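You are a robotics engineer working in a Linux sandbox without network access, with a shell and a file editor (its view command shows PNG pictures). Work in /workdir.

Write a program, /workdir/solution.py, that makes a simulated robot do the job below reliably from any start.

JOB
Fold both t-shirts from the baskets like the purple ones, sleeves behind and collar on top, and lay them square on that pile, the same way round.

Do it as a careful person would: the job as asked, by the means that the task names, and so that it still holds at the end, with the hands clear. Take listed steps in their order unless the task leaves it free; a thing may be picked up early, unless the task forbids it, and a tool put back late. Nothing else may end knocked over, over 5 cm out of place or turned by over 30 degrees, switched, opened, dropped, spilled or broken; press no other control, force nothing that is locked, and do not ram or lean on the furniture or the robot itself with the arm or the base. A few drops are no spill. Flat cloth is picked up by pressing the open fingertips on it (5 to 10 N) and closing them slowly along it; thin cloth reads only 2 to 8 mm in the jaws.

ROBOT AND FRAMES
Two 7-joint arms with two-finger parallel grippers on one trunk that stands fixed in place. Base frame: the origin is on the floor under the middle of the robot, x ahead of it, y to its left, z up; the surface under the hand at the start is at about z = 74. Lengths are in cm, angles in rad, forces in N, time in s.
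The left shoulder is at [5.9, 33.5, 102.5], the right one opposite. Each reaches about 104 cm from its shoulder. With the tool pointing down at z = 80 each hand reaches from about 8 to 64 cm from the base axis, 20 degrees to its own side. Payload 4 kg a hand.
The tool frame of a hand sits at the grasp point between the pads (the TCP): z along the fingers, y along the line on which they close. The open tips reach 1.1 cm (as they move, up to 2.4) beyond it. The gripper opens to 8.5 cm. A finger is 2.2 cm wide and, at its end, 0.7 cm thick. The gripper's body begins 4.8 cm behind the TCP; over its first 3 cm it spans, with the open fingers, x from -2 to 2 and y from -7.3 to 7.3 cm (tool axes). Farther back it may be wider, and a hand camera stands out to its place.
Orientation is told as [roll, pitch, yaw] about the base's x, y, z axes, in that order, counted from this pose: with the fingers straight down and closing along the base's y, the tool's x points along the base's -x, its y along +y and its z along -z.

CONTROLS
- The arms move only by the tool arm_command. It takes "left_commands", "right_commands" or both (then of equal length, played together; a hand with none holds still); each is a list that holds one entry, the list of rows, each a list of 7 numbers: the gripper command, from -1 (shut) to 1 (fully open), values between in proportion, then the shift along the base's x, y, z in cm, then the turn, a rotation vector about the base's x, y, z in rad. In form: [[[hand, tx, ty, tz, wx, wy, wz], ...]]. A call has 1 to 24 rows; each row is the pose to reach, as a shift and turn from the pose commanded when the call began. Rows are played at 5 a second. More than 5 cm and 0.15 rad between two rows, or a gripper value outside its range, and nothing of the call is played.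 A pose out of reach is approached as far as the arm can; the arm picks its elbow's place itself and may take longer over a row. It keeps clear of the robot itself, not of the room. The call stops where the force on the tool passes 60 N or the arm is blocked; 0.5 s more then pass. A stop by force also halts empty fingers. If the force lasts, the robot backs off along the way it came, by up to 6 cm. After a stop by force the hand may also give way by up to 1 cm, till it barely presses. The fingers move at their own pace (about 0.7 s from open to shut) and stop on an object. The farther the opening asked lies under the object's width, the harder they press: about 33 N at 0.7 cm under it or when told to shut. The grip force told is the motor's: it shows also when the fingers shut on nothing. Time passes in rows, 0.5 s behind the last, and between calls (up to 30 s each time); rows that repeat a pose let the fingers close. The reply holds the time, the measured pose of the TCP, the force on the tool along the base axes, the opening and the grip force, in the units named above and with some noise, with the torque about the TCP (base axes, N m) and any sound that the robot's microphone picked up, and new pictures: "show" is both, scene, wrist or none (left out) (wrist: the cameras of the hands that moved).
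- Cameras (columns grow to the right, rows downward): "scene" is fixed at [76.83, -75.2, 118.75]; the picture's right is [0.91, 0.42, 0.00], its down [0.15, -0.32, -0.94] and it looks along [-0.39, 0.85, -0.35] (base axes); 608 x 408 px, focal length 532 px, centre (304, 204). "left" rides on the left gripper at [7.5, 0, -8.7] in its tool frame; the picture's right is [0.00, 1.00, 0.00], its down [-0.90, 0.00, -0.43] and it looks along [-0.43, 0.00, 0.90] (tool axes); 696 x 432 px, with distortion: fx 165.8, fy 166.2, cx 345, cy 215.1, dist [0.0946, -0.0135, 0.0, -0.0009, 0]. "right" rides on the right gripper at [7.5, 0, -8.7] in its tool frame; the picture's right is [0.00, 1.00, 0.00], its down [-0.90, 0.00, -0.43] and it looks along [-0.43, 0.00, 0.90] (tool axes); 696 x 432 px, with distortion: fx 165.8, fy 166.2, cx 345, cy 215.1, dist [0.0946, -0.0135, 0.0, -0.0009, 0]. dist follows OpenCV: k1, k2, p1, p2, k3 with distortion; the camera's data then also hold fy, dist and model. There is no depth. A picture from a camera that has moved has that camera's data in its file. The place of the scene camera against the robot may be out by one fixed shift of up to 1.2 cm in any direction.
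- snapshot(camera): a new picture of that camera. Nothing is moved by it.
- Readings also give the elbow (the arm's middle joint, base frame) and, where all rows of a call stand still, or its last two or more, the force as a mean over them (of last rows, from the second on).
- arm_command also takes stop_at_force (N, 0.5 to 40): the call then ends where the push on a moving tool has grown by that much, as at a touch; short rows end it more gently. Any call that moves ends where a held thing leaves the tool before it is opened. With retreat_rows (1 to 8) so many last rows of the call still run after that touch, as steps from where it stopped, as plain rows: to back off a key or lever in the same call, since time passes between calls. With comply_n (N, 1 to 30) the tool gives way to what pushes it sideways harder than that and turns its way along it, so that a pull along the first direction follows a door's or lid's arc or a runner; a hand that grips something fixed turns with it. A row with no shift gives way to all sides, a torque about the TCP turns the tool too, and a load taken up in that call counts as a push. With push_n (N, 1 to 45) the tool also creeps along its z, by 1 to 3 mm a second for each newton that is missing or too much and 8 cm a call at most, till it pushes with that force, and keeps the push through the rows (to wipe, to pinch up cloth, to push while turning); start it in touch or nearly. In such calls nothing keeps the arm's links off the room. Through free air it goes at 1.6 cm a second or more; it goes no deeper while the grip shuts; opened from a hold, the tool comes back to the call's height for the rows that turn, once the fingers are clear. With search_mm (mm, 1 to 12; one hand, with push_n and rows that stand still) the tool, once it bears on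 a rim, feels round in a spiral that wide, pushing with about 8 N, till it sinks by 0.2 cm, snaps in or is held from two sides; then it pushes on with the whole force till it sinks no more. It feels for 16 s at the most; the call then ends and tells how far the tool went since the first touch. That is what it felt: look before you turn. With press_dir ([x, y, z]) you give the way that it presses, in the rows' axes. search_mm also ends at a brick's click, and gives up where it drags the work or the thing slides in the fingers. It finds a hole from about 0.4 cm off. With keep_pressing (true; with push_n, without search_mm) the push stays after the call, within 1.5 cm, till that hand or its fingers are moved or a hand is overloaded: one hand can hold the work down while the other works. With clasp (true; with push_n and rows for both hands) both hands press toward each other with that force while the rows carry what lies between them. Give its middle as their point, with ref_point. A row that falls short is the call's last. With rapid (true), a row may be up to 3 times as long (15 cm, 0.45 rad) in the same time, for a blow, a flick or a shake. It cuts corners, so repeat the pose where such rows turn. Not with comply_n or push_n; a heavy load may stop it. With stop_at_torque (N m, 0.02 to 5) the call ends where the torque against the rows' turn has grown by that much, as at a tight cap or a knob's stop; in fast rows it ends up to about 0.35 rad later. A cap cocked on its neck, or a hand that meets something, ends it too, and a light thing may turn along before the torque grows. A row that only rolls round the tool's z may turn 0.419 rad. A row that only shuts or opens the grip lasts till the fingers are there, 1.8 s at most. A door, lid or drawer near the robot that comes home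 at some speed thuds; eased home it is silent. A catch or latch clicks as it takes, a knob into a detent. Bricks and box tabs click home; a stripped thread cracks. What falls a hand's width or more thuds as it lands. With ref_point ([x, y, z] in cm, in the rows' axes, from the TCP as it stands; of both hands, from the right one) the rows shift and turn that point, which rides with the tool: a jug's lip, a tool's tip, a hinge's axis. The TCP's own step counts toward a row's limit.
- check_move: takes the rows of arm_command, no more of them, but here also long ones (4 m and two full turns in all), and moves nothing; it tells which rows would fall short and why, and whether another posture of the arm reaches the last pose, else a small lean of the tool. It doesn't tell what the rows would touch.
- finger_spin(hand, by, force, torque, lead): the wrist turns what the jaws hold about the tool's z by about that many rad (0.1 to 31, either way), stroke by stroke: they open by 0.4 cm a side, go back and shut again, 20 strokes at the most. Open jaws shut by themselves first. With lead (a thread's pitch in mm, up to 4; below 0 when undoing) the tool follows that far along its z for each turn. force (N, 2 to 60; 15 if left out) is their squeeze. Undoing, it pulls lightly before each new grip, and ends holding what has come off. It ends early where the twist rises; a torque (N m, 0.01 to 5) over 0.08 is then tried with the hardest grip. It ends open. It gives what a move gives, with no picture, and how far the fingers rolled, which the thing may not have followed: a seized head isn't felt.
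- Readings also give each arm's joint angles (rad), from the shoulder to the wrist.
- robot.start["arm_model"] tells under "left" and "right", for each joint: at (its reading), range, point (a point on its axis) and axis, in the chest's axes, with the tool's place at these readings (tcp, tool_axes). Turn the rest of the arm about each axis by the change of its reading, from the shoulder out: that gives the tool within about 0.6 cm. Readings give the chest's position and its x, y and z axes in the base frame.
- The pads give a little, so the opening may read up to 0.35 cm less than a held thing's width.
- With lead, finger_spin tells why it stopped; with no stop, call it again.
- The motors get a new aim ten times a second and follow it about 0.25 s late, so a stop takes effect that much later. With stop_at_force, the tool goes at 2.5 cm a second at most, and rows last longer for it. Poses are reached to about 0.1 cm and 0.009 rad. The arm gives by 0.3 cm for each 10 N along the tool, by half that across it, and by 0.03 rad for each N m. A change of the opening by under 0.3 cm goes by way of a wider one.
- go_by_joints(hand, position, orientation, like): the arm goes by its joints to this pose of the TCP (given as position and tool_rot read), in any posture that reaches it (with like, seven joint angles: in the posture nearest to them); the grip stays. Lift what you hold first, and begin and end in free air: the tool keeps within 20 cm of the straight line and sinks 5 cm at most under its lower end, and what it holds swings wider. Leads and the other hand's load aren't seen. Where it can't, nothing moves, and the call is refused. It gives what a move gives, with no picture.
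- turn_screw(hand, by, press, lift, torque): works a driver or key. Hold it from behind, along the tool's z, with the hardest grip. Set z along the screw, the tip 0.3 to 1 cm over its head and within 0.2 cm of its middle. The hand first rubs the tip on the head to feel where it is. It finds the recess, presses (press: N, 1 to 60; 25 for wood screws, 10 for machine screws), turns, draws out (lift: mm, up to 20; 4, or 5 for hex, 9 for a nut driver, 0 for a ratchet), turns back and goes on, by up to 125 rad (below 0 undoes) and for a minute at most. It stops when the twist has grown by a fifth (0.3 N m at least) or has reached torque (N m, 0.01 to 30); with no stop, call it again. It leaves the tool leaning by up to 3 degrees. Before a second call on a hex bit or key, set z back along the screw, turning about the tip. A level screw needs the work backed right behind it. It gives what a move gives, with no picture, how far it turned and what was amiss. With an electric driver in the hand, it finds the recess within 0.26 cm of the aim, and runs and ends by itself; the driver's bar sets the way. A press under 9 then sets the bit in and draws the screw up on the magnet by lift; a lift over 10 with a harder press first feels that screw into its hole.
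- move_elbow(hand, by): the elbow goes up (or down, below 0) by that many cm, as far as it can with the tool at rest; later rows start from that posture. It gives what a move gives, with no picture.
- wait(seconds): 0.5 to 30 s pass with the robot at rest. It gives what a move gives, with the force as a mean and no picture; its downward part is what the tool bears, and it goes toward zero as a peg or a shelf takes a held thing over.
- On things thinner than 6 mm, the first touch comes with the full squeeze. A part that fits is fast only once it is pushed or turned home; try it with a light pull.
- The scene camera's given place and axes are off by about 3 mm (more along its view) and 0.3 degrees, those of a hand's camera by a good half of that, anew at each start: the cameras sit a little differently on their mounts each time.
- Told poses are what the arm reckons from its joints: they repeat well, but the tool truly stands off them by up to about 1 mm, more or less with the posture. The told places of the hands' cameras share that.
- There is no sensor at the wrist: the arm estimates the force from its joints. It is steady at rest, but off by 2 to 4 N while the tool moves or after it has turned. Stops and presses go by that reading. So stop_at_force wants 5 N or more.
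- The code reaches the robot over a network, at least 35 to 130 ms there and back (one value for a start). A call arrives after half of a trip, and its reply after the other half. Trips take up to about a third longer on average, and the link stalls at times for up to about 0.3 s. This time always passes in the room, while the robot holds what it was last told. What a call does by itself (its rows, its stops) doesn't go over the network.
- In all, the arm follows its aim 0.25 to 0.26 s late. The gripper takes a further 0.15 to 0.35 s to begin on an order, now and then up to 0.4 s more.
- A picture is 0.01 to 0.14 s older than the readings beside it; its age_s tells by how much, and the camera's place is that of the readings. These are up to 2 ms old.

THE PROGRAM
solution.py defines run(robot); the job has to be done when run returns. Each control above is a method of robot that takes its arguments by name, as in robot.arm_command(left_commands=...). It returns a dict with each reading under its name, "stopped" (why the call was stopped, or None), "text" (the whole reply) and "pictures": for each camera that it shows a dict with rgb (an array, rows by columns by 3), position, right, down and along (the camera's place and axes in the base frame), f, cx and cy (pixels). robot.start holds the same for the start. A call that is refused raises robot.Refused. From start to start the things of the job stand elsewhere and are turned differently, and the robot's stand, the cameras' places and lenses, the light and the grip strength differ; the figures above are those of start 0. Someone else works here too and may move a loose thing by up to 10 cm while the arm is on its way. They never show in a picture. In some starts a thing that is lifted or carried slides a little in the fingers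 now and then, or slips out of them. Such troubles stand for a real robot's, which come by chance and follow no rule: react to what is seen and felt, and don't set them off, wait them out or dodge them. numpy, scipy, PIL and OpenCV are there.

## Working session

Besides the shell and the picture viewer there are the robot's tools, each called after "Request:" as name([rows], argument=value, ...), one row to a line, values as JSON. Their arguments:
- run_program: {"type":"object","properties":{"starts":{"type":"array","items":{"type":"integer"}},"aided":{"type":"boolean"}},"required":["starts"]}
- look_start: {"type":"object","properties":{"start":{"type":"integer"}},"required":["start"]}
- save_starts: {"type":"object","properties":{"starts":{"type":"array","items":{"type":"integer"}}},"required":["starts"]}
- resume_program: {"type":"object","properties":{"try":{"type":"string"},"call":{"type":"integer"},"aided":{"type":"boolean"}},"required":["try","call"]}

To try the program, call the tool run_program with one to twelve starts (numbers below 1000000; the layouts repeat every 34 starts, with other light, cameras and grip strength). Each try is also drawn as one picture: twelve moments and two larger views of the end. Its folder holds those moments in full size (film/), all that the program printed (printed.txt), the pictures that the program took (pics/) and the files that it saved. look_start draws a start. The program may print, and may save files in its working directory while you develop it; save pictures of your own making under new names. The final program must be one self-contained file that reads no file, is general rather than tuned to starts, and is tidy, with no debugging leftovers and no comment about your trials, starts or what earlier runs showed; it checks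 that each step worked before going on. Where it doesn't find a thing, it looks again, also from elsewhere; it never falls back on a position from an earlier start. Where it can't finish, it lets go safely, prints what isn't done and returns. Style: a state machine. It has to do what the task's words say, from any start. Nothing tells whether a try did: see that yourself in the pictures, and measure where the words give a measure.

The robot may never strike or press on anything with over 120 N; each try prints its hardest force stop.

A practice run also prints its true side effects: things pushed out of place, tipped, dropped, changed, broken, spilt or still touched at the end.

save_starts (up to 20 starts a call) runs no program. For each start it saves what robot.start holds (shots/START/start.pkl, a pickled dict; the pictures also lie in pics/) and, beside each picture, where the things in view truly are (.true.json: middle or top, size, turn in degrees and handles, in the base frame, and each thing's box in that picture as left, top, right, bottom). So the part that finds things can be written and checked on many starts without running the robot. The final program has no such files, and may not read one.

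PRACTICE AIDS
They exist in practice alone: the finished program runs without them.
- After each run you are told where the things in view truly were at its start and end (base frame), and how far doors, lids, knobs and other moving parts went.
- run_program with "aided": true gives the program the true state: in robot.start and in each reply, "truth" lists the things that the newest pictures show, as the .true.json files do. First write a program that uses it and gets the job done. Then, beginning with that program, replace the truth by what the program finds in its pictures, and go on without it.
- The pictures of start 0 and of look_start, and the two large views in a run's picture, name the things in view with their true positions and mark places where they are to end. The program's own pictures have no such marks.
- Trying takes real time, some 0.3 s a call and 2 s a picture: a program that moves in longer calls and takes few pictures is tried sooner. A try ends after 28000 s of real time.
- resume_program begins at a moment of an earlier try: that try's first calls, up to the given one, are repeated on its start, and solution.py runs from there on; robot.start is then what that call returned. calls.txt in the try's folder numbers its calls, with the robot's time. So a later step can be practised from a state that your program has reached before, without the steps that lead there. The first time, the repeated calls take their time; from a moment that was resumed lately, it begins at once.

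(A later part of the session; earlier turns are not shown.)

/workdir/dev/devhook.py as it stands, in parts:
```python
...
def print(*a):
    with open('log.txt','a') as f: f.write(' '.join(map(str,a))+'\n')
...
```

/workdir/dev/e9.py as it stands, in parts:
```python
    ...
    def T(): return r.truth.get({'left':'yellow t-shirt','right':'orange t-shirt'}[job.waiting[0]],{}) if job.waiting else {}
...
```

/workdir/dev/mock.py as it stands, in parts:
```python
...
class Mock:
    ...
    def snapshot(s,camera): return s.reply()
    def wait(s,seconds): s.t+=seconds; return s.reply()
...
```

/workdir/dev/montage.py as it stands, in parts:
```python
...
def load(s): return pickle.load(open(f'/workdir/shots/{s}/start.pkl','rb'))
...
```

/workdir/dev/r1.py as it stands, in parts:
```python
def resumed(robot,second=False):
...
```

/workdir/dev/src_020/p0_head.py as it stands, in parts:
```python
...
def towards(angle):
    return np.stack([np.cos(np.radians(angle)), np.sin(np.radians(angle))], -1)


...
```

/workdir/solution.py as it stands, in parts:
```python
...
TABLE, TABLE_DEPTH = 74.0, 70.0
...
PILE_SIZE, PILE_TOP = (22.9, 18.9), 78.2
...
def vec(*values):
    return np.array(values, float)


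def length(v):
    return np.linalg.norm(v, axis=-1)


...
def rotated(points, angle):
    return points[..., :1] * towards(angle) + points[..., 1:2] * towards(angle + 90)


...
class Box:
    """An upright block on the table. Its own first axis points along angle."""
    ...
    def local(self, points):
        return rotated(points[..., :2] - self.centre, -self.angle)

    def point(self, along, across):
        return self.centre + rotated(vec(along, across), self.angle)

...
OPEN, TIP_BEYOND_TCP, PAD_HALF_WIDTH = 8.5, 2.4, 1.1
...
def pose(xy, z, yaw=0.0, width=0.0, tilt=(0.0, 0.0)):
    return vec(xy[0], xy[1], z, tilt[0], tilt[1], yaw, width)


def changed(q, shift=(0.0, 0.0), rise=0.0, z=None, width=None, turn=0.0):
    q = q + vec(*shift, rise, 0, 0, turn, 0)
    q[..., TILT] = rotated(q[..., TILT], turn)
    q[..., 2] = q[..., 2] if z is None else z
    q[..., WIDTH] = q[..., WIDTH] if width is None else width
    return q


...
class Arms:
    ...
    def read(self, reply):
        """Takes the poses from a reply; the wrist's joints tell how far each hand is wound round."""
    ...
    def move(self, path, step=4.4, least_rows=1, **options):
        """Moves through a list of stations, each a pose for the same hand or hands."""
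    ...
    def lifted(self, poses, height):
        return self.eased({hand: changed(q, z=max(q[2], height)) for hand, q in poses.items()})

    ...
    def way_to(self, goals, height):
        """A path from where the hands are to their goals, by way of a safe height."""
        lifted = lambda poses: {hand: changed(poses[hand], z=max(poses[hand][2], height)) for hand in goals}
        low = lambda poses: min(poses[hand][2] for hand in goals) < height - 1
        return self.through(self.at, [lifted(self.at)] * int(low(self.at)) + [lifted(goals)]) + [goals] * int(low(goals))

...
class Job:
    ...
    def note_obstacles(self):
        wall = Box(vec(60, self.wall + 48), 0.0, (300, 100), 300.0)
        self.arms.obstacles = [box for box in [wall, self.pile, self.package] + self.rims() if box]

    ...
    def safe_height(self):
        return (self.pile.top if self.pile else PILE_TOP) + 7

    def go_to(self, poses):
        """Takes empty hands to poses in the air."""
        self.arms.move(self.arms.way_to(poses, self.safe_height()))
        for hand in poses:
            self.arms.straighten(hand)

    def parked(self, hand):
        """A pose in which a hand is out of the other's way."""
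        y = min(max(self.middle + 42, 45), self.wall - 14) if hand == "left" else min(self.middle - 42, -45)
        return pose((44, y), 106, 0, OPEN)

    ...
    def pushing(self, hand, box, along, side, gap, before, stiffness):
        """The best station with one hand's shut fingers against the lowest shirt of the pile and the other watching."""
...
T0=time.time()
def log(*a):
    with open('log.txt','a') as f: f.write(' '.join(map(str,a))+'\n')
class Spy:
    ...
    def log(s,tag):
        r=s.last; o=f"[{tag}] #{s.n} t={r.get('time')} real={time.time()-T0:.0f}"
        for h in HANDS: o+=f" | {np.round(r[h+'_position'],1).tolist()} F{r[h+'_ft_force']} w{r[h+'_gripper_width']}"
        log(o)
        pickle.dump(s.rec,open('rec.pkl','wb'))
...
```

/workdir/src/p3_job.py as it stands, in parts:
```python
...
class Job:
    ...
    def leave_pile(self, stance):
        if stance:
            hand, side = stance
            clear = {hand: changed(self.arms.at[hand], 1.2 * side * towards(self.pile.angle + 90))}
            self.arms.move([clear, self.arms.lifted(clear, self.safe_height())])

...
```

```bash
cd /workdir/dev; cat mk.sh; echo ----; cat e9.py; echo ----; cat x2.py; echo ----; cat x3.py; echo ----; cat r1.py; echo ----; cat g1.py; echo ----; cat v35.py; ls ../runs | tail -40
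```

```text
#!/bin/bash
cd /workdir/dev; cat ../src/p?_*.py hook.py lay.py "$@" > /workdir/solution.py
----

DEV={'shirts':2,'limit':2700,'lays':9,'troubles':6}
def fake_blob(P):
    v=TopView.__new__(TopView); c=np.mean(P,0); v.cell=0.25; v.origin=c-40; v.z=74
    v.points=v.origin+np.stack(np.meshgrid(np.arange(0,80,.25),np.arange(0,80,.25),indexing='ij'),-1)
    v.rgb=np.full((1,320,320,3),(200,170,50),np.float32); v.seen=np.ones((1,320,320),bool)
    m=cv2.fillPoly(np.zeros((320,320),np.uint8),[np.rint((np.array(P)-v.origin)/.25).astype(np.int32)[:,::-1]],1)
    return v.blobs(m,50)[0]
def install_mock(job,S):
    L=LAYOUT[START%34]; G=globals()
    G['find_heaps']=lambda p,*a:[vec(*L['cb'][:2]),vec(*L['gb'][:2])]; Blob.shows_print=lambda b:S['cur']=='check_stack'; G['find_purple']=lambda p:vec(*L['pile'])
    G['find_pile']=lambda p,g,a,b:g; G['find_table_edge']=lambda p,ax,*a:(L['x0'],L['pile'][1]+19.5)[ax]
    def fb(p,near,re):
        for b in job.baskets.values():
            if length(b.centre-near)<1: return b
        return [Box(vec(*L[k][:2]),L[k][2]+90,BASKET_SIZE,BASKET_TOP) for k in ('cb','gb') if length(near-L[k][:2])<1][0]
    G['find_basket']=fb
    def shirt_in(*a,**k):
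        st=S['cur']; last=S['last']; o=vec(job.near,job.middle)
        if st=='next_shirt':
            side=job.waiting[0]; S['n']=0
            return fake_blob(job.baskets[side].centre+rotated(np.array([(15,0),(9,4),(4,10),(-6,10),(-12,2),(-8,-8),(3,-10),(9,-4)]),135. if side=='left' else -45.))
        if st=='inspect' and last=='lay_by_one_end': return fake_blob(job.ends[0][0]+rotated(np.array([(2,0),(-8,4),(-35,9),(-42,12),(-44,7),(-38,1),(-47,-9),(-25,-10),(-6,-2)]),142.))
        if st=='inspect' and last=='lay_by_two_ends': return fake_blob(o+np.array([(3,22),(10,20),(11,16),(37,15),(37,-15),(11,-16),(10,-20),(3,-22)]))
        if st=='inspect': return fake_blob(o+np.array([(0,5),(5,15),(10,23),(15,20),(15,15.7),(42,15.7),(42,-15.7),(15,-15.7),(15,-20),(9,-21),(5,-15),(0,-5)]))
        if st=='fold_sides':
            S['n']+=1
            if S['n']==1: return fake_blob(o+np.array([(0,6),(2,9.3),(43,9.3),(43,-15.7),(15,-15.7),(15,-21),(8,-22),(3,-15),(0,-6)]))
            return fake_blob(o+np.array([(0,9.3),(43,9.3),(43,-9.3),(0,-9.3)]))
        if st=='check_package': return fake_blob(o+np.array([(0,9.3),(21.7,9.3),(21.7,-9.3),(0,-9.3)]))
        return fake_blob(job.pile.corners()[[0,1,3,2]])
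    job.shirt_in=shirt_in
def draw(view,blob,name,marks=()):
    im=np.zeros(view.rgb.shape[1:],np.float32)
    for k in range(len(view.rgb))[::-1]: im[view.seen[k]]=view.rgb[k][view.seen[k]]
    im=np.ascontiguousarray(im.clip(0,255).astype(np.uint8)[::-1,::-1,::-1]); H,W=im.shape[:2]
    px=lambda p:np.rint(vec(W-1,H-1)-((np.asarray(p)[...,:2]-view.origin)/view.cell)[...,::-1]).astype(np.int32)
    cv2.polylines(im,[px(blob.outline)],True,(255,0,255),1)
    for p,c in marks: cv2.circle(im,tuple(int(x) for x in px(p)),3,c,-1)
    c=px(blob.centre); R=120 if blob.area>560 else 72
    cv2.imwrite(name,cv2.getRectSubPix(im,(2*R,2*R),(float(c[0]),float(c[1]))))
def run(robot):
    r=Spy(robot); job=Job(r); a=job.arms; S={'cur':None,'last':None,'k':0}
    if MOCK: install_mock(job,S)
    inner=job.shirt_in
    def T(): return r.truth.get({'left':'yellow t-shirt','right':'orange t-shirt'}[job.waiting[0]],{}) if job.waiting else {}
    def shirt_in(*x,**k):
        b=inner(*x,**k); t=T(); S['k']+=1
        if b is not None and not MOCK:
            marks=[(c,col) for c,col in zip(t.get('own_corners',[]),[(255,0,0),(255,255,0),(0,0,255),(0,120,0)])]+([(t['neck'],(0,0,0))] if 'neck' in t else [])
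            draw(b.view,b,f"o_{S['k']:02d}_{S['cur'] if S['cur']!='inspect' else S['last']}.png",marks)
            bx=b.rectangle(0.); pickle.dump((b.view.origin,b.view.cell,b.view.points.shape,b.outline,t,job.body and (job.body.centre,job.body.angle,job.body.size)),open(f"b_{S['k']:02d}.pkl",'wb'))
            log(f"   seen {S['k']} c{b.centre.round(1)} area {b.area:.0f} rect {np.round(bx.size,1)} a{bx.angle:.1f} c{bx.centre.round(1)} over {b.overhang(bx):.1f} print {b.shows_print()} | top {t.get('top_z')} open {t.get('lies_open')} neck {t.get('neck')}")
        return b
    job.shirt_in=shirt_in
    plan=a.plan
    def plan2(ch,route):
        out=plan(ch,route); log('   grips',{h:q.round(0).astype(int).tolist() for h,q in out[0].items()},'end',{h:q.round(0).astype(int).tolist() for h,q in out[1][-1][-1].items()}); return out
    a.plan=plan2
    rp=job.read_pile
    def rp2(*x):
        e=job.pile; ok=rp(*x)
        if not MOCK: log('   pile',r.n,ok,'top',round(e.top,1),'exp',e.centre.round(1),round(e.angle,1),'est',job.pile.centre.round(1),round(job.pile.angle,1),'true',[(t['centre'][:2],t['yaw']+90) for n,t in sorted(r.truth.items()) if 'pile' in n])
        return ok
    job.read_pile=rp2
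    if 'setup' in globals(): setup(job,r,S)
    state,troubles=job.survey,0
    while state:
        S['last'],S['cur']=(S['cur'] if S['cur']!='inspect' else S['last']),state.__name__; r.log(S['cur'])
        if S['cur']=='next_shirt' and 2-len(job.waiting)>=DEV['shirts'] and job.waiting: break
        if time.time()-T0>DEV.get('limit',1e9) : log('LIMIT'); break
        try: state=state()
        except (Trouble,robot.Refused) as e:
            log('TROUBLE',S['cur'],repr(e)[:200],[a.at[h].round(0).astype(int).tolist() for h in HANDS]); troubles+=1
            state=job.recover if troubles<DEV.get('troubles',25) else None
        except Exception: log(traceback.format_exc()[-1200:]); break
    r.log('end')
----

DEV.update(shirts=2,limit=5200,lays=16,troubles=9)
def snap(r,name,cams=('scene',)):
    if MOCK: return
    for c in cams:
        p=r.r.snapshot(camera=c); r.keep(p); r.n+=1; r.rec.append((r.n,'snapshot',{'camera':c},{x:y for x,y in p.items() if x!='pictures'})); p=p['pictures'][c]
        cv2.imwrite(f's_{name}_{c}.png',np.asarray(p['rgb'])[:,:,::-1]); pickle.dump({k:v for k,v in p.items() if k!='rgb'},open(f's_{name}_{c}.pkl','wb'))
def setup(job,r,S):
    a=job.arms; S['st']=0; cs=job.check_stack
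    def check_stack():
        p=job.pile; S['st']+=1; name=('orange','yellow')[len(job.waiting)==2]+' t-shirt'; out=cs()
        log('   TRUTH',[{k:v for k,v in t.items() if k not in('box',)} for n,t in r.truth.items() if 'pile' in n or n==name],'PILE',(p.centre.round(1).tolist(),round(float(p.angle),1),p.top))
        snap(r,f"{S['st']}4",('scene',))
        return out
    job.check_stack=check_stack
----
DEV.update(limit=7300,troubles=12)
----

def resumed(robot,second=False):
    r=Spy(robot); st=dict(robot.start)
    log('start keys',[k for k in st if k in('arm_model','left_position','pictures')])
    if 'left_position' not in st: st.update(r.wait(seconds=0.5))
    st.setdefault('arm_model',MODEL); r.start=st; r.last=st
    job=Job(r); a=job.arms; L=LAYOUT[START%34]
    job.front,job.wall=L['x0'],L['pile'][1]+19.7
    job.pile=Box(vec(*L['pile']),0.,PILE_SIZE,PILE_TOP)
    cb=Box(vec(*L['cb'][:2]),wrap(L['cb'][2]+90,180),BASKET_SIZE,BASKET_TOP)
    job.table=Box(vec(job.front+TABLE_DEPTH/2-2,job.wall-103),0.,(TABLE_DEPTH-5,200)); a.wall,job.near=job.wall,np.clip(30,job.front+2,job.front+6)
    job.middle=cb.corners()[:,1].min()-24
    job.basket_home=Box(vec(*L['gb'][:2]),wrap(L['gb'][2]+90,180),BASKET_SIZE,BASKET_TOP)
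    job.baskets={'left':cb,'right':Box(vec(job.front+15,min(L['gb'][1],job.middle-38)),0.,BASKET_SIZE,BASKET_TOP)}
    for h in HANDS: a.at[h][WIDTH]=st[h+'_gripper_width']
    job.note_obstacles(); job.body=Box(vec(job.near+21.5,job.middle),0.,(43,31.5)); job.begun=True
    return r,job
def instrument(r,job,S):
    a=job.arms; inner=job.shirt_in
    def T(): return r.truth.get({'left':'yellow t-shirt','right':'orange t-shirt'}[job.waiting[0]],{}) if job.waiting else {}
    def shirt_in(*x,**k):
        b=inner(*x,**k); t=T(); S['k']+=1
        if b is not None and not MOCK:
            marks=[(c,col) for c,col in zip(t.get('own_corners',[]),[(255,0,0),(255,255,0),(0,0,255),(0,120,0)])]+([(t['neck'],(0,0,0))] if 'neck' in t else [])
            draw(b.view,b,f"o_{S['k']:02d}_{S['cur']}.png",marks)
            bx=b.rectangle(0.); pickle.dump((b.view.origin,b.view.cell,b.view.points.shape,b.outline,t,job.body and (job.body.centre,job.body.angle,job.body.size)),open(f"b_{S['k']:02d}.pkl",'wb'))
            log(f"   seen {S['k']} c{b.centre.round(1)} area {b.area:.0f} rect {np.round(bx.size,1)} a{bx.angle:.1f} c{bx.centre.round(1)} over {b.overhang(bx):.1f} print {b.shows_print()} | top {t.get('top_z')} open {t.get('lies_open')} neck {t.get('neck')} own {t.get('own_corners')}")
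        return b
    job.shirt_in=shirt_in
    plan=a.plan
    def plan2(ch,route):
        out=plan(ch,route); log('   grips',{h:q.round(0).astype(int).tolist() for h,q in out[0].items()},'end',{h:q.round(0).astype(int).tolist() for h,q in out[1][-1][-1].items()}); return out
    a.plan=plan2
    move=a.move
    def move2(path,step=4.4,**k):
        if S['cur'] in S.get('film',()) and all(a.at[h][WIDTH]==0 for h in HANDS) and all(q[WIDTH]==0 for q in path[0].values()) and len(path)>4 and not MOCK:
            for i in range(0,len(path),2):
                move(path[i:i+2],step,**k); S['f']=S.get('f',0)+1; snap(r,'f%02d'%S['f']); log('     film',S['f'],[r.last[h+'_gripper_width'] for h in HANDS],T().get('own_corners'))
        else: move(path,step,**k)
    a.move=move2
def steps(r,job,S,names):
    for n in names:
        S['cur']=n; r.log(n)
        try: out=getattr(job,n)(); log('   ->',out and out.__name__)
        except Exception: log(traceback.format_exc()[-900:]); break
    r.log('end')
def mock_resumed(job,S):
    install_mock(job,S); o=vec(job.near,job.middle)
    def shirt_in(*a,**k):
        if S['cur']=='look': return fake_blob(o+np.array([(0,6),(1.5,9.3),(43,9.3),(43,-9.3),(1.5,-9.3),(0,-6)]))
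        if S['cur']=='see_package': return fake_blob(job.package.corners()[[0,1,3,2]])
        return fake_blob(job.pile.corners()[[0,1,3,2]])
    job.shirt_in=shirt_in
----

class Job(Job):
    def look(self): self.shirt=self.see_shirt()
    def fold_across(self):
        strip = self.shirt.rectangle(self.body.angle)
        collar = self.shirt.extents(strip, 1, np.arange(-7.0, 7.1, 2.0))[0].min()
        along = strip.size[0] / 2 - 1.2
        sides = self.shirt.extents(strip, 0, [along - 1])[:, 0] + vec(1, -1) * 3.0
        travel = 2 * (along - collar - FOLDED_LENGTH) - CROSS_ALLOWANCE
        log('  travel',travel)
        self.fold([strip.point(along, across) for across in sides], strip.angle+90, [travel] * 2, -towards(strip.angle), 35.0, 3.0)
        self.package = Box(strip.point(collar + FOLDED_LENGTH / 2, 0), strip.angle, PILE_SIZE, TABLE + 4.5)
    def see_package(self):
        place = self.package
        self.shirt = self.shirt_in(self.look_over(place.centre, TABLE - 8), place.centre, 70, TABLE + 1.2)
        self.package = replace(self.shirt.rectangle(place.angle), top=place.top)
def run(robot):
    r,job=resumed(robot); S={'cur':'look','k':0,'film':('stack',)}
    if MOCK: mock_resumed(job,S)
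    instrument(r,job,S); setup(job,r,S)
    steps(r,job,S,['look','fold_across','see_package','see_pile','stack','check_stack'])
----
from lib import *
np.set_printoptions(linewidth=220,precision=1,suppress=True)
rows=[]
for pre in sys.argv[1:]:
  for d in sorted(glob.glob(f'/workdir/runs/{pre}_start*')):
    rec=pickle.load(open(d+'/rec.pkl','rb')); T={}; last=None; push=None; prev=None
    for n,k,kw,rep in rec:
        if k=='arm_command' and kw.get('stop_at_force')==25:
            h=min(HANDS,key=lambda h:rep[h+'_position'][2]); ax=Rotation.from_euler('xyz',rep[h+'_tool_rot']).as_matrix()@TOLD_ZERO
            q=oriented(pose((0,0),0),ax); c=np.array(kw[h+'_commands'][0]); push=dict(n=n,h=h[0],q=q[3:6].round(),anew=prev[2].get('stop_at_force')==12,dy=c[-1,2],dt=rep['time']-prev[3]['time'],rows=len(c),tip=rep[h+'_position']+2.4*ax[:,2],F=rep[h+'_ft_force'])
        prev=(n,k,kw,rep) if 'time' in rep else prev
        for t in rep.get('truth',[]) or []:
            nm=t['name']; nm='pile%d'%(t['centre'][2]>76) if 'purple' in nm else nm[:2]; T[nm]=(n,t)
        if k=='snapshot' and 'pile1' in T and T['pile1'][0]==n and 'ye' in T and T['ye'][0]==n and T['ye'][1]['centre'][2]>77.6:
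            P=T['pile1'][1]; B=Box(np.array(P['centre'][:2]),P['yaw']+90); cur=B.local(np.array(T['ye'][1]['centre'])); two='or' in T and T['or'][1]['centre'][2]>80
            if last is not None:
                if push: rows.append((d[-3:],push['n'],push['h'],push['anew'],two,push['dy'],B.centre[1]-last[1].centre[1],*(cur-last[0]),*push['q'],*B.local(push['tip']),push['tip'][2],push['dt'],B.centre[0],B.angle-last[1].angle))
                elif np.abs(cur-last[0]).max()>0.3 and length(cur)<12 and length(last[0])<12: print('no push',d[-3:],n,cur-last[0])
            push=None; last=(cur,B)
pickle.dump(rows,open('/tmp/strokes.pkl','wb'))
for sgn in (1,-1):
  for anew in (True,False):
    for two in (False,True):
        R=np.array([r[5:] for r in rows if np.sign(r[5])==sgn and r[3]==anew and r[4]==two],float)
        if len(R): print(sgn,'anew' if anew else 'touch','two' if two else 'one',len(R),'moved',R[:,1].mean().round(1),'shift',R[:,2:4].mean(0).round(2).tolist(),'sd',R[:,2:4].std(0).round(2).tolist())
for r in rows:
    if r[0] in('528','574','522','517','547'): print(*r[:5],np.array(r[5:],float))
016_start472
016_start473
017_start476
017_start478
017_start480
017_start483
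017_start484
017_start485
017_start488
017_start492
017_start494
017_start501
017_start506
017_start508
018_start480
019_start480
020_start510
020_start512
020_start514
020_start516
020_start517
020_start519
020_start522
020_start526
020_start528
020_start533
020_start537
020_start540
021_start545
021_start547
021_start549
021_start550
021_start552
021_start553
021_start555
021_start559
021_start561
021_start565
021_start570
021_start574
```

```bash
cd /workdir/runs; grep -n "^\[" 021_start552/log.txt | head -60; sed -n 125,175p 021_start552/calls.txt | cut -c1-200
```

```text
1:[survey] #0 t=0.0 real=0 | [43.4, 45.2, 109.7] F[0.0, 0.0, 0.0] w8.51 | [45.4, 7.1, 107.1] F[0.0, 0.0, 0.0] w8.51
2:[make_room] #5 t=7.9 real=14 | [53.6, 52.5, 112.3] F[2.2, 2.9, -0.4] w8.51 | [53.6, 4.6, 112.3] F[-0.2, -0.3, -2.5] w8.51
3:[next_shirt] #16 t=26.2 real=84 | [44.0, 68.2, 108.4] F[1.5, 2.4, -1.0] w8.51 | [50.1, -11.8, 105.2] F[-1.7, 0.9, -2.1] w8.51
5:[lay_by_one_end] #18 t=29.1 real=91 | [51.2, 64.2, 105.2] F[0.2, 2.6, -0.4] w8.51 | [44.0, -45.0, 108.4] F[-2.2, 0.0, 1.1] w8.51
7:[inspect] #28 t=58.1 real=511 | [51.2, 39.3, 85.9] F[-0.3, -1.9, -1.5] w3.53 | [44.0, -45.0, 108.4] F[-3.0, -1.1, 0.5] w8.51
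9:[lay_by_two_ends] #31 t=62.9 real=523 | [59.2, 37.1, 111.2] F[2.0, -0.1, -1.4] w8.51 | [54.1, 11.8, 110.6] F[-2.3, 0.0, -0.7] w8.51
11:[inspect] #39 t=88.2 real=832 | [50.8, 44.8, 89.9] F[0.2, -1.1, 0.3] w3.46 | [51.7, 7.5, 89.9] F[0.3, 1.0, -0.9] w3.53
13:[lay_by_hem] #42 t=91.0 real=839 | [59.1, 37.2, 111.2] F[0.4, -0.8, -0.9] w8.51 | [54.0, 11.8, 110.5] F[-0.5, 0.2, -2.0] w8.51
15:[inspect] #50 t=114.9 real=1034 | [87.8, 40.7, 85.3] F[0.2, 2.5, -0.3] w3.53 | [87.0, 11.4, 84.7] F[1.8, 1.4, 1.1] w3.46
17:[fold_sides] #53 t=119.2 real=1043 | [59.2, 37.2, 111.2] F[-0.7, 0.3, 1.0] w8.51 | [54.0, 11.9, 110.5] F[-1.2, 1.7, 0.8] w8.51
22:[fold_across] #73 t=170.5 real=1429 | [59.1, 37.2, 111.3] F[-0.5, -1.5, 0.6] w8.48 | [54.0, 12.0, 110.6] F[0.5, -0.1, -1.8] w8.48
24:[check_package] #80 t=193.1 real=1631 | [55.6, 33.8, 86.3] F[-0.5, 0.2, -1.3] w3.53 | [54.9, 20.9, 86.0] F[0.7, -0.7, 0.9] w3.53
26:[fetch_pile] #84 t=199.2 real=1646 | [52.7, 38.3, 103.3] F[2.7, 0.7, 0.6] w8.32 | [50.2, 13.0, 102.9] F[0.0, 0.6, 0.6] w8.51
37:[stack] #119 t=260.0 real=1798 | [63.9, 41.4, 105.9] F[2.8, 1.7, -1.0] w8.48 | [63.8, -8.6, 106.0] F[-1.1, -0.1, -0.5] w8.51
39:[check_stack] #127 t=285.3 real=2091 | [76.7, 21.4, 89.1] F[1.5, 0.1, -0.9] w3.53 | [76.9, 10.2, 89.1] F[0.7, -0.8, 0.0] w3.46
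42:[return_pile] #132 t=290.6 real=2103 | [77.2, 27.6, 106.4] F[3.3, 0.9, -0.4] w8.51 | [74.4, -1.3, 106.3] F[1.1, -0.6, -1.1] w8.51
57:[next_shirt] #194 t=419.1 real=2859 | [62.1, 69.7, 106.1] F[-0.7, -0.2, -0.9] w8.51 | [54.8, 28.2, 105.7] F[-1.6, -0.5, -2.6] w8.51
59:[lay_by_one_end] #196 t=423.5 real=2867 | [44.0, 68.2, 108.4] F[0.6, 0.0, -1.3] w8.51 | [50.2, -11.7, 105.3] F[-3.5, -1.0, -2.3] w8.51
61:[inspect] #206 t=453.1 real=3369 | [44.0, 68.2, 108.4] F[-1.4, 0.2, -1.1] w8.51 | [50.6, 38.2, 85.5] F[-1.1, -0.3, 2.4] w3.46
63:[lay_by_two_ends] #209 t=458.6 real=3381 | [59.2, 37.2, 111.2] F[-1.1, 0.5, -0.2] w8.51 | [54.0, 11.8, 110.5] F[-0.7, 0.7, -0.7] w8.51
65:[inspect] #217 t=484.4 real=3684 | [51.5, 46.7, 89.8] F[-0.1, -0.1, -0.6] w3.56 | [51.0, 5.6, 89.9] F[-2.1, 1.1, 0.3] w3.56
67:[lay_by_hem] #220 t=488.0 real=3691 | [59.1, 37.3, 111.3] F[0.9, 0.5, -0.9] w8.51 | [54.0, 11.9, 110.4] F[-0.6, 1.0, -0.2] w8.51
69:[inspect] #228 t=516.0 real=3868 | [87.7, 40.6, 85.3] F[0.8, 2.7, -0.1] w3.53 | [87.0, 11.2, 84.6] F[0.2, 0.6, -2.3] w3.53
71:[fold_sides] #231 t=519.8 real=3876 | [59.3, 37.2, 111.2] F[-0.6, 2.7, -1.3] w8.51 | [53.9, 12.0, 110.6] F[1.3, -0.3, -1.0] w8.51
76:[fold_across] #251 t=570.9 real=4167 | [59.2, 37.3, 111.2] F[-1.6, 0.3, -0.5] w8.51 | [53.9, 11.9, 110.5] F[-0.8, -0.5, 0.5] w8.51
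78:[check_package] #258 t=595.6 real=4344 | [55.9, 35.7, 86.2] F[0.1, 0.9, -0.7] w3.46 | [54.1, 23.5, 85.7] F[-1.0, -0.9, 0.1] w3.46
80:[fetch_pile] #262 t=601.8 real=4355 | [53.2, 40.4, 103.2] F[0.0, 2.3, 0.4] w8.51 | [50.5, 15.2, 102.9] F[-1.7, -0.6, -1.1] w8.32
89:[stack] #289 t=651.3 real=5907 | [62.5, 41.4, 105.8] F[-0.2, -0.7, -2.5] w8.51 | [62.6, -8.6, 105.8] F[-1.0, -0.2, 2.3] w8.32
91:[check_stack] #297 t=677.7 real=6484 | [74.9, 21.3, 92.0] F[0.8, 0.9, -1.4] w3.53 | [75.0, 10.1, 92.2] F[1.5, 1.3, 0.3] w3.53
94:[return_pile] #302 t=682.9 real=6512 | [75.5, 27.5, 109.5] F[1.3, 1.3, -1.6] w8.51 | [72.6, -1.3, 109.2] F[0.8, 0.7, 0.8] w8.48
109:[next_shirt] #365 t=819.2 real=7525 | [62.0, 69.5, 106.1] F[-2.0, 1.2, -0.1] w8.51 | [53.5, 29.2, 105.6] F[0.3, -2.1, -2.2] w8.48
111:[end] #365 t=819.2 real=7525 | [62.0, 69.5, 106.1] F[-2.0, 1.2, -0.1] w8.51 | [53.5, 29.2, 105.6] F[0.3, -2.1, -2.2] w8.48
125 279.0 s arm_command
126 282.6 s arm_command
127 285.3 s arm_command
128 289.0 s arm_command
129 290.6 s go_by_joints
130 290.7 s snapshot
131 290.8 s snapshot
132 291.0 s snapshot
133 293.6 s arm_command
134 296.7 s go_by_joints
135 296.8 s snapshot
136 296.9 s snapshot
137 301.6 s arm_command
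138 305.2 s arm_command
139 310.1 s arm_command
140 310.2 s snapshot
141 310.3 s snapshot
142 312.6 s arm_command
143 316.5 s arm_command
144 316.6 s snapshot
145 316.6 s snapshot
146 321.8 s arm_command
147 325.9 s arm_command
148 330.9 s arm_command
149 331.0 s snapshot
150 331.1 s snapshot
151 332.5 s arm_command
152 336.3 s arm_command
153 336.4 s snapshot
154 336.5 s snapshot
155 341.6 s arm_command
156 345.0 s arm_command
157 349.9 s arm_command
158 350.0 s snapshot
159 350.1 s snapshot
160 351.7 s arm_command
161 355.7 s arm_command
162 355.8 s snapshot
163 355.8 s snapshot
164 361.0 s arm_command
165 365.2 s arm_command
166 370.3 s arm_command
167 370.3 s snapshot
168 370.4 s snapshot
169 372.7 s arm_command
170 376.7 s arm_command
171 376.8 s snapshot
172 376.9 s snapshot
173 382.0 s arm_command
174 385.4 s arm_command
175 390.3 s arm_command
```

```bash
cd /workdir/dev; cat hook.py; echo ----; head -c 600 model.py; echo; echo ----; cat lib.py; echo; sed -n 42,57p ../runs/021_start552/log.txt | cut -c1-220; python3 - <<'E'
import pickle
rec=pickle.load(open('/workdir/runs/021_start552/rec.pkl','rb'))
for n,k,kw,rep in rec:
    if n==131: print(rep.get('truth'))
E
```

```text
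import os, time, traceback, pickle
START=int(os.getcwd().split('start')[-1].split('_')[0]) if 'start' in os.getcwd() else -1
MOCK='mock' in os.getcwd()
T0=time.time()
def log(*a):
    with open('log.txt','a') as f: f.write(' '.join(map(str,a))+'\n')
class Spy:
    def __init__(s,r):
        s.r=r; s.start=r.start; s.Refused=r.Refused; s.truth={}; s.n=0; s.last=r.start; s.keep(r.start); s.rec=[]
    def keep(s,rep):
        if 'left_position' in rep: s.last=rep
        for t in rep.get('truth',[]) or []:
            nm=t['name']
            if 'purple' in nm: nm='pile%d'%(t['centre'][2]>76)
            s.truth[nm]=t
        return rep
    def __getattr__(s,k):
        f=getattr(s.r,k)
        def g(*a,**kw):
            s.n+=1; rep=s.keep(f(*a,**kw))
            s.rec.append((s.n,k,kw,{x:y for x,y in rep.items() if x!='pictures'}))
            if rep.get('stopped') or 'short' in rep.get('text',''): log('   !!',s.n,k,rep.get('stopped'),[l[:250] for l in rep['text'].split('\n') if 'short' in l])
            return rep
        return g
    def log(s,tag):
        r=s.last; o=f"[{tag}] #{s.n} t={r.get('time')} real={time.time()-T0:.0f}"
        for h in HANDS: o+=f" | {np.round(r[h+'_position'],1).tolist()} F{r[h+'_ft_force']} w{r[h+'_gripper_width']}"
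        log(o)
        pickle.dump(s.rec,open('rec.pkl','wb'))
----
MODEL={'left': {'at': [-0.16773, 0.43546, 0.64333, 1.23918, -0.25569, 1.54531, -2.37225], 'range': [[-3.05433, 3.05433], [-2.19911, 2.19911], [-3.05433, 3.05433], [0.03491, 2.53073], [-3.05433, 3.05433], [-2.04204, 2.04204], [-3.05433, 3.05433]], 'point': [[6.0, 33.0, -12.84], [5.91, 33.53, 0.0], [14.55, 35.64, 19.07], [23.73, 36.68, 37.99], [39.1, 50.76, 37.33], [46.71, 58.12, 37.08], [46.74, 58.13, 20.33]], 'axis': [[0.0, 0.0, -1.0], [-0.167, 0.986, 0.0], [0.4159, 0.0705, 0.9067], [-0.6699, 0.698, 0.253], [0.7169, 0.6967, -0.0238], [-0.6969, 0.7171, 0.0001], [0.0011, 0.0012, -1.0]], 'slides'
----
import glob,pickle,time,sys,os
sys.path.insert(0,'/workdir/dev')
exec(''.join(open(f).read() for f in sorted(glob.glob('/workdir/src/p?_*.py'))))
from cam import loadpic
exec(open('/workdir/dev/lay.py').read())
def img(view,S=None,layer=None):
    out=np.zeros(view.rgb.shape[1:],np.float32)
    for k in range(len(view.rgb))[::-1] if layer is None else [layer]: out[view.seen[k]]=view.rgb[k][view.seen[k]]
    return np.ascontiguousarray(out.clip(0,255).astype(np.uint8)[::-1,::-1,::-1])
def px(view,p):
    c=(np.asarray(p)[...,:2]-view.origin)/view.cell; H,W=view.points.shape[:2]
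    return np.rint(np.stack([W-1-c[...,1],H-1-c[...,0]],-1)).astype(np.int32)
def dot(im,view,p,col,r=3): cv2.circle(im,tuple(int(v) for v in px(view,p)),r,col,-1)
def poly(im,view,P,col,closed=True): cv2.polylines(im,[px(view,P)],closed,col,1)
def sheet(ims,cols,S=None,out='/workdir/view/a.jpg'):
    if S: ims=[cv2.resize(i,(S,S),interpolation=cv2.INTER_AREA) for i in ims]
    while len(ims)%cols: ims.append(np.zeros_like(ims[0]))
    cv2.imwrite(out,np.vstack([np.hstack(ims[i:i+cols]) for i in range(0,len(ims),cols)]),[cv2.IMWRITE_JPEG_QUALITY,90])
def label(im,t,y=12): cv2.putText(im,str(t),(2,y),0,0.42,(0,0,255),1)
def call_pics(d):
    """call number -> picture file, for the snapshots of a run."""
    rec=pickle.load(open(d+'/rec.pkl','rb')); fs=[f for f in sorted(glob.glob(d+'/pics/*.png')) if not os.path.basename(f).startswith('000')]
    return dict(zip([r[0] for r in rec if r[1]=='snapshot'],fs))
def states(d):
    return [(l[1:l.index(']')],int(l.split('#')[1].split()[0])) for l in open(d+'/log.txt') if l.startswith('[')]

[return_pile] #132 t=290.6 real=2103 | [77.2, 27.6, 106.4] F[3.3, 0.9, -0.4] w8.51 | [74.4, -1.3, 106.3] F[1.1, -0.6, -1.1] w8.51
   pile 136 True top 81.2 exp [91.1 16.5] 1.3 est [91.4 16.4] -1.7 true [([92.2, 16.3], 0.0), ([91.1, 16.1], 3.0)]
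   pile 141 False top 81.2 exp [89.6 24.5] 0.9 est [89.6 24.5] 0.9 true [([91.0, 24.4], 5.0), ([89.8, 23.9], 8.0)]
   pile 145 True top 81.2 exp [89.6 24.5] 0.9 est [90.  24.2] 4.4 true [([91.0, 24.4], 5.0), ([89.8, 23.9], 8.0)]
   pile 150 False top 81.2 exp [90.8 32.3] 2.1 est [90.8 32.3] 2.1 true [([91.5, 31.7], -1.0), ([90.6, 31.8], 3.0)]
   pile 154 True top 81.2 exp [90.8 32.3] 2.1 est [90.3 32.7] 0.1 true [([91.5, 31.7], -1.0), ([90.6, 31.8], 3.0)]
   pile 159 False top 81.2 exp [89.6 40.7] 1.2 est [89.6 40.7] 1.2 true [([91.4, 40.2], -2.0), ([90.5, 40.4], 1.0)]
   pile 163 True top 81.2 exp [89.6 40.7] 1.2 est [90.6 41.3] -2.8 true [([91.4, 40.2], -2.0), ([90.5, 40.4], 1.0)]
   pile 168 False top 81.2 exp [89.4 49.3] 0.6 est [89.4 49.3] 0.6 true [([90.7, 49.2], 3.0), ([89.7, 48.8], 7.0)]
   pile 172 True top 81.2 exp [89.4 49.3] 0.6 est [89.5 49.7] 1.6 true [([90.7, 49.2], 3.0), ([89.7, 48.8], 7.0)]
   pile 177 False top 81.2 exp [89.3 57.7] 1.5 est [89.3 57.7] 1.5 true [([90.8, 57.3], 1.0), ([89.7, 57.1], 4.0)]
   pile 182 True top 81.2 exp [89.3 57.7] 1.5 est [89.6 57.9] -0.5 true [([90.8, 57.3], 1.0), ([89.7, 57.1], 4.0)]
   pile 187 False top 81.2 exp [89.2 62.2] 1.1 est [89.2 62.2] 1.1 true [([90.4, 62.0], 3.0), ([89.4, 61.6], 6.0)]
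   pile 191 True top 81.2 exp [89.2 62.2] 1.1 est [89.3 62.6] 1.6 true [([90.4, 62.0], 3.0), ([89.4, 61.6], 6.0)]
   pile 194 True top 81.2 exp [89.3 62.6] 1.6 est [89.4 62.5] 1.6 true [([90.4, 62.0], 3.0), ([89.4, 61.6], 6.0)]
[next_shirt] #194 t=419.1 real=2859 | [62.1, 69.7, 106.1] F[-0.7, -0.2, -0.9] w8.51 | [54.8, 28.2, 105.7] F[-1.6, -0.5, -2.6] w8.51
[{'name': 'yellow t-shirt', 'centre': [89.7, 16.3, 79.7], 'corners': [[79.6, 25.0, 80.3], [79.7, 7.4, 79.8], [101.0, 6.5, 79.4], [99.3, 26.3, 79.8]], 'top_z': 82.4, 'own_corners': [[97.8, 20.7, 79.8], [98.9, 11.1, 79.1], [90.3, 12.6, 79.5], [91.1, 19.9, 80.5]], 'lies_open': 0.29, 'neck': [100.8, 14.4, 78.3]}, {'name': 'orange t-shirt', 'centre': [60.0, -13.6, 77.0], 'corners': [[48.8, -10.2, 74.9], [53.8, -21.5, 77.5], [70.3, -22.5, 75.1], [63.2, -2.6, 75.2]], 'top_z': 81.7, 'own_corners': [[61.7, -14.3, 74.5], [58.2, -8.5, 74.5], [56.1, -4.9, 74.9], [66.6, -20.8, 74.5]], 'lies_open': 0.24, 'neck': [59.8, -2.1, 74.5]}, {'name': 'folded purple t-shirt', 'centre': [91.1, 16.1, 77.1], 'size': [18.9, 22.9, 2.1], 'yaw': -87.0, 'tilt': 0, 'foot_top_z': [76.1, 78.2]}, {'name': 'folded purple t-shirt', 'centre': [92.2, 16.3, 75.0], 'size': [18.9, 22.9, 2.1], 'yaw': -90.0, 'tilt': 0, 'foot_top_z': [73.8, 76.2]}, {'name': 'grey basket', 'centre': [59.2, -12.0, 76.0], 'size': [28.0, 23.5, 4.0], 'yaw': -90.0, 'tilt': 0, 'foot_top_z': [74.0, 78.0]}]
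```

```bash
cd /workdir/dev; cat > k1.py <<'E'

def lab(robot):
    r,job=resumed(robot); a=job.arms; job.pile=replace(job.pile,top=81.2); last=[None]
    def look(tag,pic=False):
        p=r.snapshot(camera='scene'); T=r.truth
        if pic: cv2.imwrite(f'k_{r.n:03d}_{tag}.png',np.asarray(p['pictures']['scene']['rgb'])[:,:,::-1])
        P,Q=T['pile1'],T['pile0']; B=Box(vec(*P['centre'][:2]),P['yaw']+90,PILE_SIZE,job.pile.top); out=[]
        for n in('yellow t-shirt','orange t-shirt'):
            if n in T and T[n]['centre'][2]>78: out.append(B.local(np.array(T[n]['own_corners']+[T[n]['neck'],T[n]['centre']])).mean(0))
        out=np.array(out); d=out-(last[0] if last[0] is not None else out); last[0]=out
        job.pile=B; job.note_obstacles()
        log(f"{tag:28s} t={r.last['time']:.1f} real={time.time()-T0:.0f} top{P['centre']} {P['yaw']+90} {P['foot_top_z']} low{Q['centre']} {Q['yaw']+90} {Q['foot_top_z']} off{out.round(2).tolist()} D{d.round(2).tolist()} F{r.last['left_ft_force']}")
    def at(side,along,gap,ahead,inward,twist,z=0.45,ahead_by=0):
        box=job.pile; xy=box.point(along,side*(PILE_SIZE[1]/2+PAD_HALF_WIDTH+gap))
        t=rotated(vec(ahead,-side*inward),box.angle); q=pose(xy,TABLE+z+PAD_HALF_WIDTH*np.sin(np.radians(length(t))),box.angle+twist,0,t)
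        return q
    return r,job,a,look,at
def run(robot):
    r,job,a,look,at=lab(robot); H='left'
    look('begin',True)
    job.go_to({'right':job.parked('right')})
    def engage(gap):
        st,_=job.pushing(H,job.pile,0.8,-1,gap,a.at[H],0.05); q=st[H]; log('   pose',q.round(1).tolist())
        a.move(a.way_to({H:changed(q,z=job.pile.top+1)},job.safe_height())); look('above')
        a.move([{H:q}],stop_at_force=12); look('down',True)
    def go(d,**k):
        q=a.at[H].copy(); P=job.pile; want=0.8+np.clip(0.25*(0-P.angle),-2,2)
        dx=np.clip(want-P.local(q)[0],-0.25*abs(d),0.25*abs(d)) if d>3 else 0
        a.move([{H:changed(q,vec(dx,d))}],**k)
    try:
        engage(2.5)
        go(1.5,step=2.0,stop_at_force=25); look('gap 1.0')
        go(1.0,step=2.0,stop_at_force=25); look('gap 0')
        go(1.0,step=2.0,stop_at_force=25); look('push 1',True)
        go(7,step=2.0,stop_at_force=25); look('push 7 @2.5',True)
        r.wait(seconds=2); look('wait')
        go(7,step=2.0,stop_at_force=25); look('push 7 @2.5')
        go(-1.2); look('back 1.2')
        a.move([a.lifted({H:a.at[H]},job.safe_height())]); look('lift')
        engage(2.5)
        go(9.5,step=2.0,stop_at_force=25); look('fresh 7 @2.5',True)
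        go(7,step=2.0); look('push 7 @10')
        go(5,step=0.21); look('push 5 @1')
        go(7,step=1.0); look('push 7 @5',True)
    except Exception: log(traceback.format_exc()[-900:])
    r.log('end')
E
bash mk.sh e9.py x2.py model.py r1.py k1.py; python3 -c "import ast;ast.parse(open('/workdir/solution.py').read())"
```

```text
(no output)
```

Request:
resume_program(try="021_start552", call=132, aided=true)

```text
start 552: the program ran to its end; ended at 341 s after 34 calls; force stops 0; side effects: club pile was pushed out of place; picture: runs/022_start552/film.png
truly, at the start (base frame, cm): yellow t-shirt middle [59.6, 65.6, 77.0], its own corners (two of the hem, then the upper outer ends) [[57.8, 66.4, 74.5], [61.2, 60.6, 74.5], [63.4, 56.9, 74.9], [53.1, 73.0, 74.5]], the middle of its top edge [59.6, 54.1, 74.5], 24% lying open; orange t-shirt middle [72.2, -6.8, 77.0], its own corners (two of the hem, then the upper outer ends) [[74.0, -7.6, 74.5], [70.8, -1.7, 74.5], [68.8, 2.0, 74.9], [78.6, -14.3, 74.5]], the middle of its top edge [72.6, 4.7, 74.5], 24% lying open; cream basket middle [60.3, 64.0, 76.0], turned -90.0 degrees; grey basket middle [71.6, -5.2, 76.0], turned -92.0 degrees
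truly, at the end (base frame, cm): yellow t-shirt middle [88.0, 59.0, 79.5], its own corners (two of the hem, then the upper outer ends) [[96.0, 63.5, 79.4], [97.3, 53.9, 79.0], [88.7, 55.3, 79.5], [89.5, 62.8, 80.6]], the middle of its top edge [99.2, 57.2, 78.3], 29% lying open; orange t-shirt middle [60.0, -13.6, 77.0], its own corners (two of the hem, then the upper outer ends) [[61.7, -14.3, 74.5], [58.2, -8.5, 74.5], [56.1, -4.9, 74.9], [66.6, -20.8, 74.5]], the middle of its top edge [59.8, -2.1, 74.5], 24% lying open; folded purple t-shirt middle [89.6, 56.8, 77.1], turned -87.0 degrees; folded purple t-shirt middle [90.8, 57.0, 75.0], turned -89.0 degrees; cream basket middle [60.3, 64.0, 76.0], turned -90.0 degrees; pink kit box right side middle [51.0, -49.4, 74.1], turned to -0.0 degrees (shut 90.0, open 0.0); pink kit box right front ear middle [51.0, -38.7, 74.1], turned to -0.0 degrees (shut 90.0, open 0.0); pink kit box right back ear middle [51.1, -60.1, 74.1], turned to 0.0 degrees (shut 90.0, open 0.0); pink kit box middle [61.2, -49.4, 74.1], turned -180.0 degrees; pink kit box front wall middle [61.2, -38.8, 74.1], turned to -0.0 degrees (shut 90.0, open 0.0); pink kit box wall top middle [61.2, -35.9, 74.1], turned to -0.0 degrees (shut 90.0, open 0.0); pink kit box inner wall middle [61.2, -33.1, 74.1], turned to 0.0 degrees (shut 90.0, open 0.0); pink kit box back wall middle [61.2, -60.1, 74.1], turned to -0.0 degrees (shut 90.0, open 0.0); pink kit box right lid wing middle [52.1, -70.6, 74.1], turned to 0.0 degrees (shut 90.0, open 0.0); pink kit box left side middle [71.4, -49.4, 74.1], turned to -0.0 degrees (shut 90.0, open 0.0); pink kit box left front ear middle [71.4, -38.7, 74.1], turned to -0.0 degrees (shut 90.0, open 0.0)
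truly, parts that move: pink kit box inner wall turns from 90 (shut) to 0 (open) degrees: 0 at the start, 0 to 0 on the way, 0 at the end; pink kit box wall top turns from 90 (shut) to 0 (open) degrees: -0 at the start, -0 to -0 on the way, -0 at the end; pink kit box front wall turns from 90 (shut) to 0 (open) degrees: -0 at the start, -0 to -0 on the way, -0 at the end; pink kit box right front ear turns from 90 (shut) to 0 (open) degrees: -0 at the start, -0 to -0 on the way, -0 at the end; pink kit box left front ear turns from 90 (shut) to 0 (open) degrees: -0 at the start, -0 to -0 on the way, -0 at the end; pink kit box right side turns from 90 (shut) to 0 (open) degrees: -0 at the start, -0 to -0 on the way, -0 at the end; pink kit box right back ear turns from 90 (shut) to 0 (open) degrees: 0 at the start, 0 to 0 on the way, 0 at the end; pink kit box back wall turns from 90 (shut) to 0 (open) degrees: -0 at the start, -0 to -0 on the way, -0 at the end
```

```bash
cd /workdir/runs/022_start552; cut -c1-250 log.txt
```

```text
start keys ['left_position', 'pictures', 'arm_model']
begin                        t=291.0 real=1233 top[91.1, 16.1, 77.1] 3.0 [76.1, 78.2] low[92.2, 16.3, 75.0] 0.0 [73.8, 76.2] off[[3.65, -0.46]] D[[0.0, 0.0]] F[3.1, 0.8, -0.1]
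   pose [92.6, 3.1, 75.4, 56.3, 15.0, -72.0, 0.0]
above                        t=299.1 real=1245 top[91.1, 16.1, 77.1] 3.0 [76.1, 78.2] low[92.2, 16.3, 75.0] 0.0 [73.8, 76.2] off[[3.65, -0.46]] D[[0.0, 0.0]] F[4.8, 0.3, 0.1]
down                         t=302.6 real=1250 top[91.1, 16.1, 77.1] 3.0 [76.1, 78.2] low[92.2, 16.3, 75.0] 0.0 [73.8, 76.2] off[[3.65, -0.46]] D[[0.0, 0.0]] F[1.0, -0.2, 0.8]
gap 1.0                      t=303.9 real=1257 top[91.1, 16.1, 77.1] 3.0 [76.1, 78.2] low[92.2, 16.3, 75.0] 0.0 [73.8, 76.2] off[[3.65, -0.46]] D[[0.0, 0.0]] F[-0.9, 0.3, -0.1]
gap 0                        t=305.8 real=1274 top[91.1, 16.1, 77.1] 3.0 [76.1, 78.2] low[92.2, 16.3, 75.0] 0.0 [73.8, 76.2] off[[3.65, -0.46]] D[[0.0, 0.0]] F[-1.0, -0.4, -1.3]
push 1                       t=306.9 real=1288 top[91.1, 16.8, 77.1] 3.0 [76.1, 78.2] low[92.2, 17.0, 75.0] 0.0 [73.8, 76.2] off[[3.67, -0.34]] D[[0.02, 0.12]] F[0.4, -1.3, -0.1]
push 7 @2.5                  t=310.4 real=1337 top[90.7, 23.9, 77.1] 2.0 [76.1, 78.2] low[91.7, 24.0, 75.0] -1.0 [73.8, 76.2] off[[3.63, -0.03]] D[[-0.04, 0.32]] F[0.5, -0.3, 2.2]
wait                         t=313.2 real=1369 top[90.7, 23.9, 77.1] 2.0 [76.1, 78.2] low[91.7, 24.0, 75.0] -1.0 [73.8, 76.2] off[[3.63, -0.03]] D[[0.0, 0.0]] F[0.1, 0.6, 0.3]
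push 7 @2.5                  t=317.4 real=1420 top[90.5, 31.0, 77.1] 2.0 [76.1, 78.2] low[91.5, 31.0, 75.0] 0.0 [73.8, 76.2] off[[3.6, 0.39]] D[[-0.04, 0.42]] F[1.0, 1.0, 1.3]
back 1.2                     t=319.1 real=1424 top[90.5, 31.0, 77.1] 2.0 [76.1, 78.2] low[91.5, 31.0, 75.0] 0.0 [73.8, 76.2] off[[3.6, 0.39]] D[[0.0, 0.0]] F[-0.9, 0.4, 0.0]
lift                         t=320.5 real=1428 top[90.5, 31.0, 77.1] 2.0 [76.1, 78.2] low[91.5, 31.0, 75.0] 0.0 [73.8, 76.2] off[[3.6, 0.39]] D[[0.0, 0.0]] F[0.7, 0.5, -0.5]
   pose [91.8, 18.0, 75.3, 47.4, 16.7, -73.0, 0.0]
above                        t=322.4 real=1432 top[90.5, 31.0, 77.1] 2.0 [76.1, 78.2] low[91.5, 31.0, 75.0] 0.0 [73.8, 76.2] off[[3.6, 0.39]] D[[0.0, 0.0]] F[-1.2, 0.8, 1.0]
down                         t=325.8 real=1438 top[90.5, 31.0, 77.1] 2.0 [76.1, 78.2] low[91.5, 31.0, 75.0] 0.0 [73.8, 76.2] off[[3.6, 0.39]] D[[0.0, 0.0]] F[1.7, -0.5, 0.3]
fresh 7 @2.5                 t=330.3 real=1493 top[90.2, 37.6, 77.1] 2.0 [76.1, 78.2] low[91.3, 37.7, 75.0] 0.0 [73.8, 76.2] off[[3.63, 0.77]] D[[0.03, 0.38]] F[-1.4, -2.2, 1.2]
push 7 @10                   t=331.9 real=1523 top[90.0, 44.7, 77.1] 2.0 [76.1, 78.2] low[91.0, 44.8, 75.0] 0.0 [73.8, 76.2] off[[3.54, 0.98]] D[[-0.09, 0.2]] F[-1.7, -2.7, 1.1]
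push 5 @1                    t=337.4 real=1613 top[89.9, 49.6, 77.1] 2.0 [76.1, 78.2] low[90.9, 49.7, 75.0] 0.0 [73.8, 76.2] off[[3.55, 1.34]] D[[0.01, 0.37]] F[-0.3, -2.6, 1.3]
push 7 @5                    t=340.6 real=1654 top[89.6, 56.8, 77.1] 3.0 [76.1, 78.2] low[90.8, 57.0, 75.0] 1.0 [73.8, 76.2] off[[3.61, 1.63]] D[[0.06, 0.29]] F[-1.3, 0.1, -0.8]
[end] #34 t=340.6 real=1654 | [88.9, 45.8, 77.0] F[-1.3, 0.1, -0.8] w0.0 | [44.0, -45.0, 108.4] F[-0.3, 0.3, 0.0] w8.51
```

```bash
cd /workdir/dev; cat > k2.py <<'E'

def run(robot):
    r,job,a,look,at=lab(robot); H='left'
    look('begin')
    job.go_to({'right':job.parked('right')})
    ST={'side':0}
    def engage(side,dz=0.0,gap=0.9):
        if ST['side']: job.leave_pile((H,ST['side']))
        st,_=job.pushing(H,job.pile,0.8,side,gap,a.at[H],0.05); q=changed(st[H],rise=dz); log('   pose',q.round(1).tolist())
        a.move(a.way_to({H:changed(q,z=job.pile.top+1)},job.safe_height()))
        a.move([{H:q}],step=2.0); ST['side']=side
        a.move([{H:changed(q,(gap-0.1)*-side*towards(job.pile.angle+90))}])
    def go(d,step,dz=0.0):
        side=ST['side']; q=a.at[H].copy(); P=job.pile; want=0.8+np.clip(-side*0.25*(0-P.angle),-2,2)
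        dx=np.clip(want-P.local(q)[0],-0.25*abs(d),0.25*abs(d))
        a.move([{H:changed(q,vec(dx,-side*d),rise=dz)}],step=step); look(f'side{side} {d}@{step*5} dz{dz}')
    try:
        engage(-1); look('engaged')
        go(8,2.01); go(8,2.7); go(8,4.01); go(8,4.01); go(12,4.01)
        engage(1); look('engaged')
        go(8,2.01); go(8,2.01); go(8,2.7); go(8,4.01); go(8,4.01)
        engage(-1,0.6); look('engaged +0.6')
        go(8,2.01); go(8,2.01,-0.4); go(8,2.01,0.4); go(8,2.01,-0.6); go(8,2.01)
    except Exception: log(traceback.format_exc()[-900:])
    r.log('end')
E
bash mk.sh e9.py x2.py model.py r1.py k1.py k2.py
```

```text
(no output)
```

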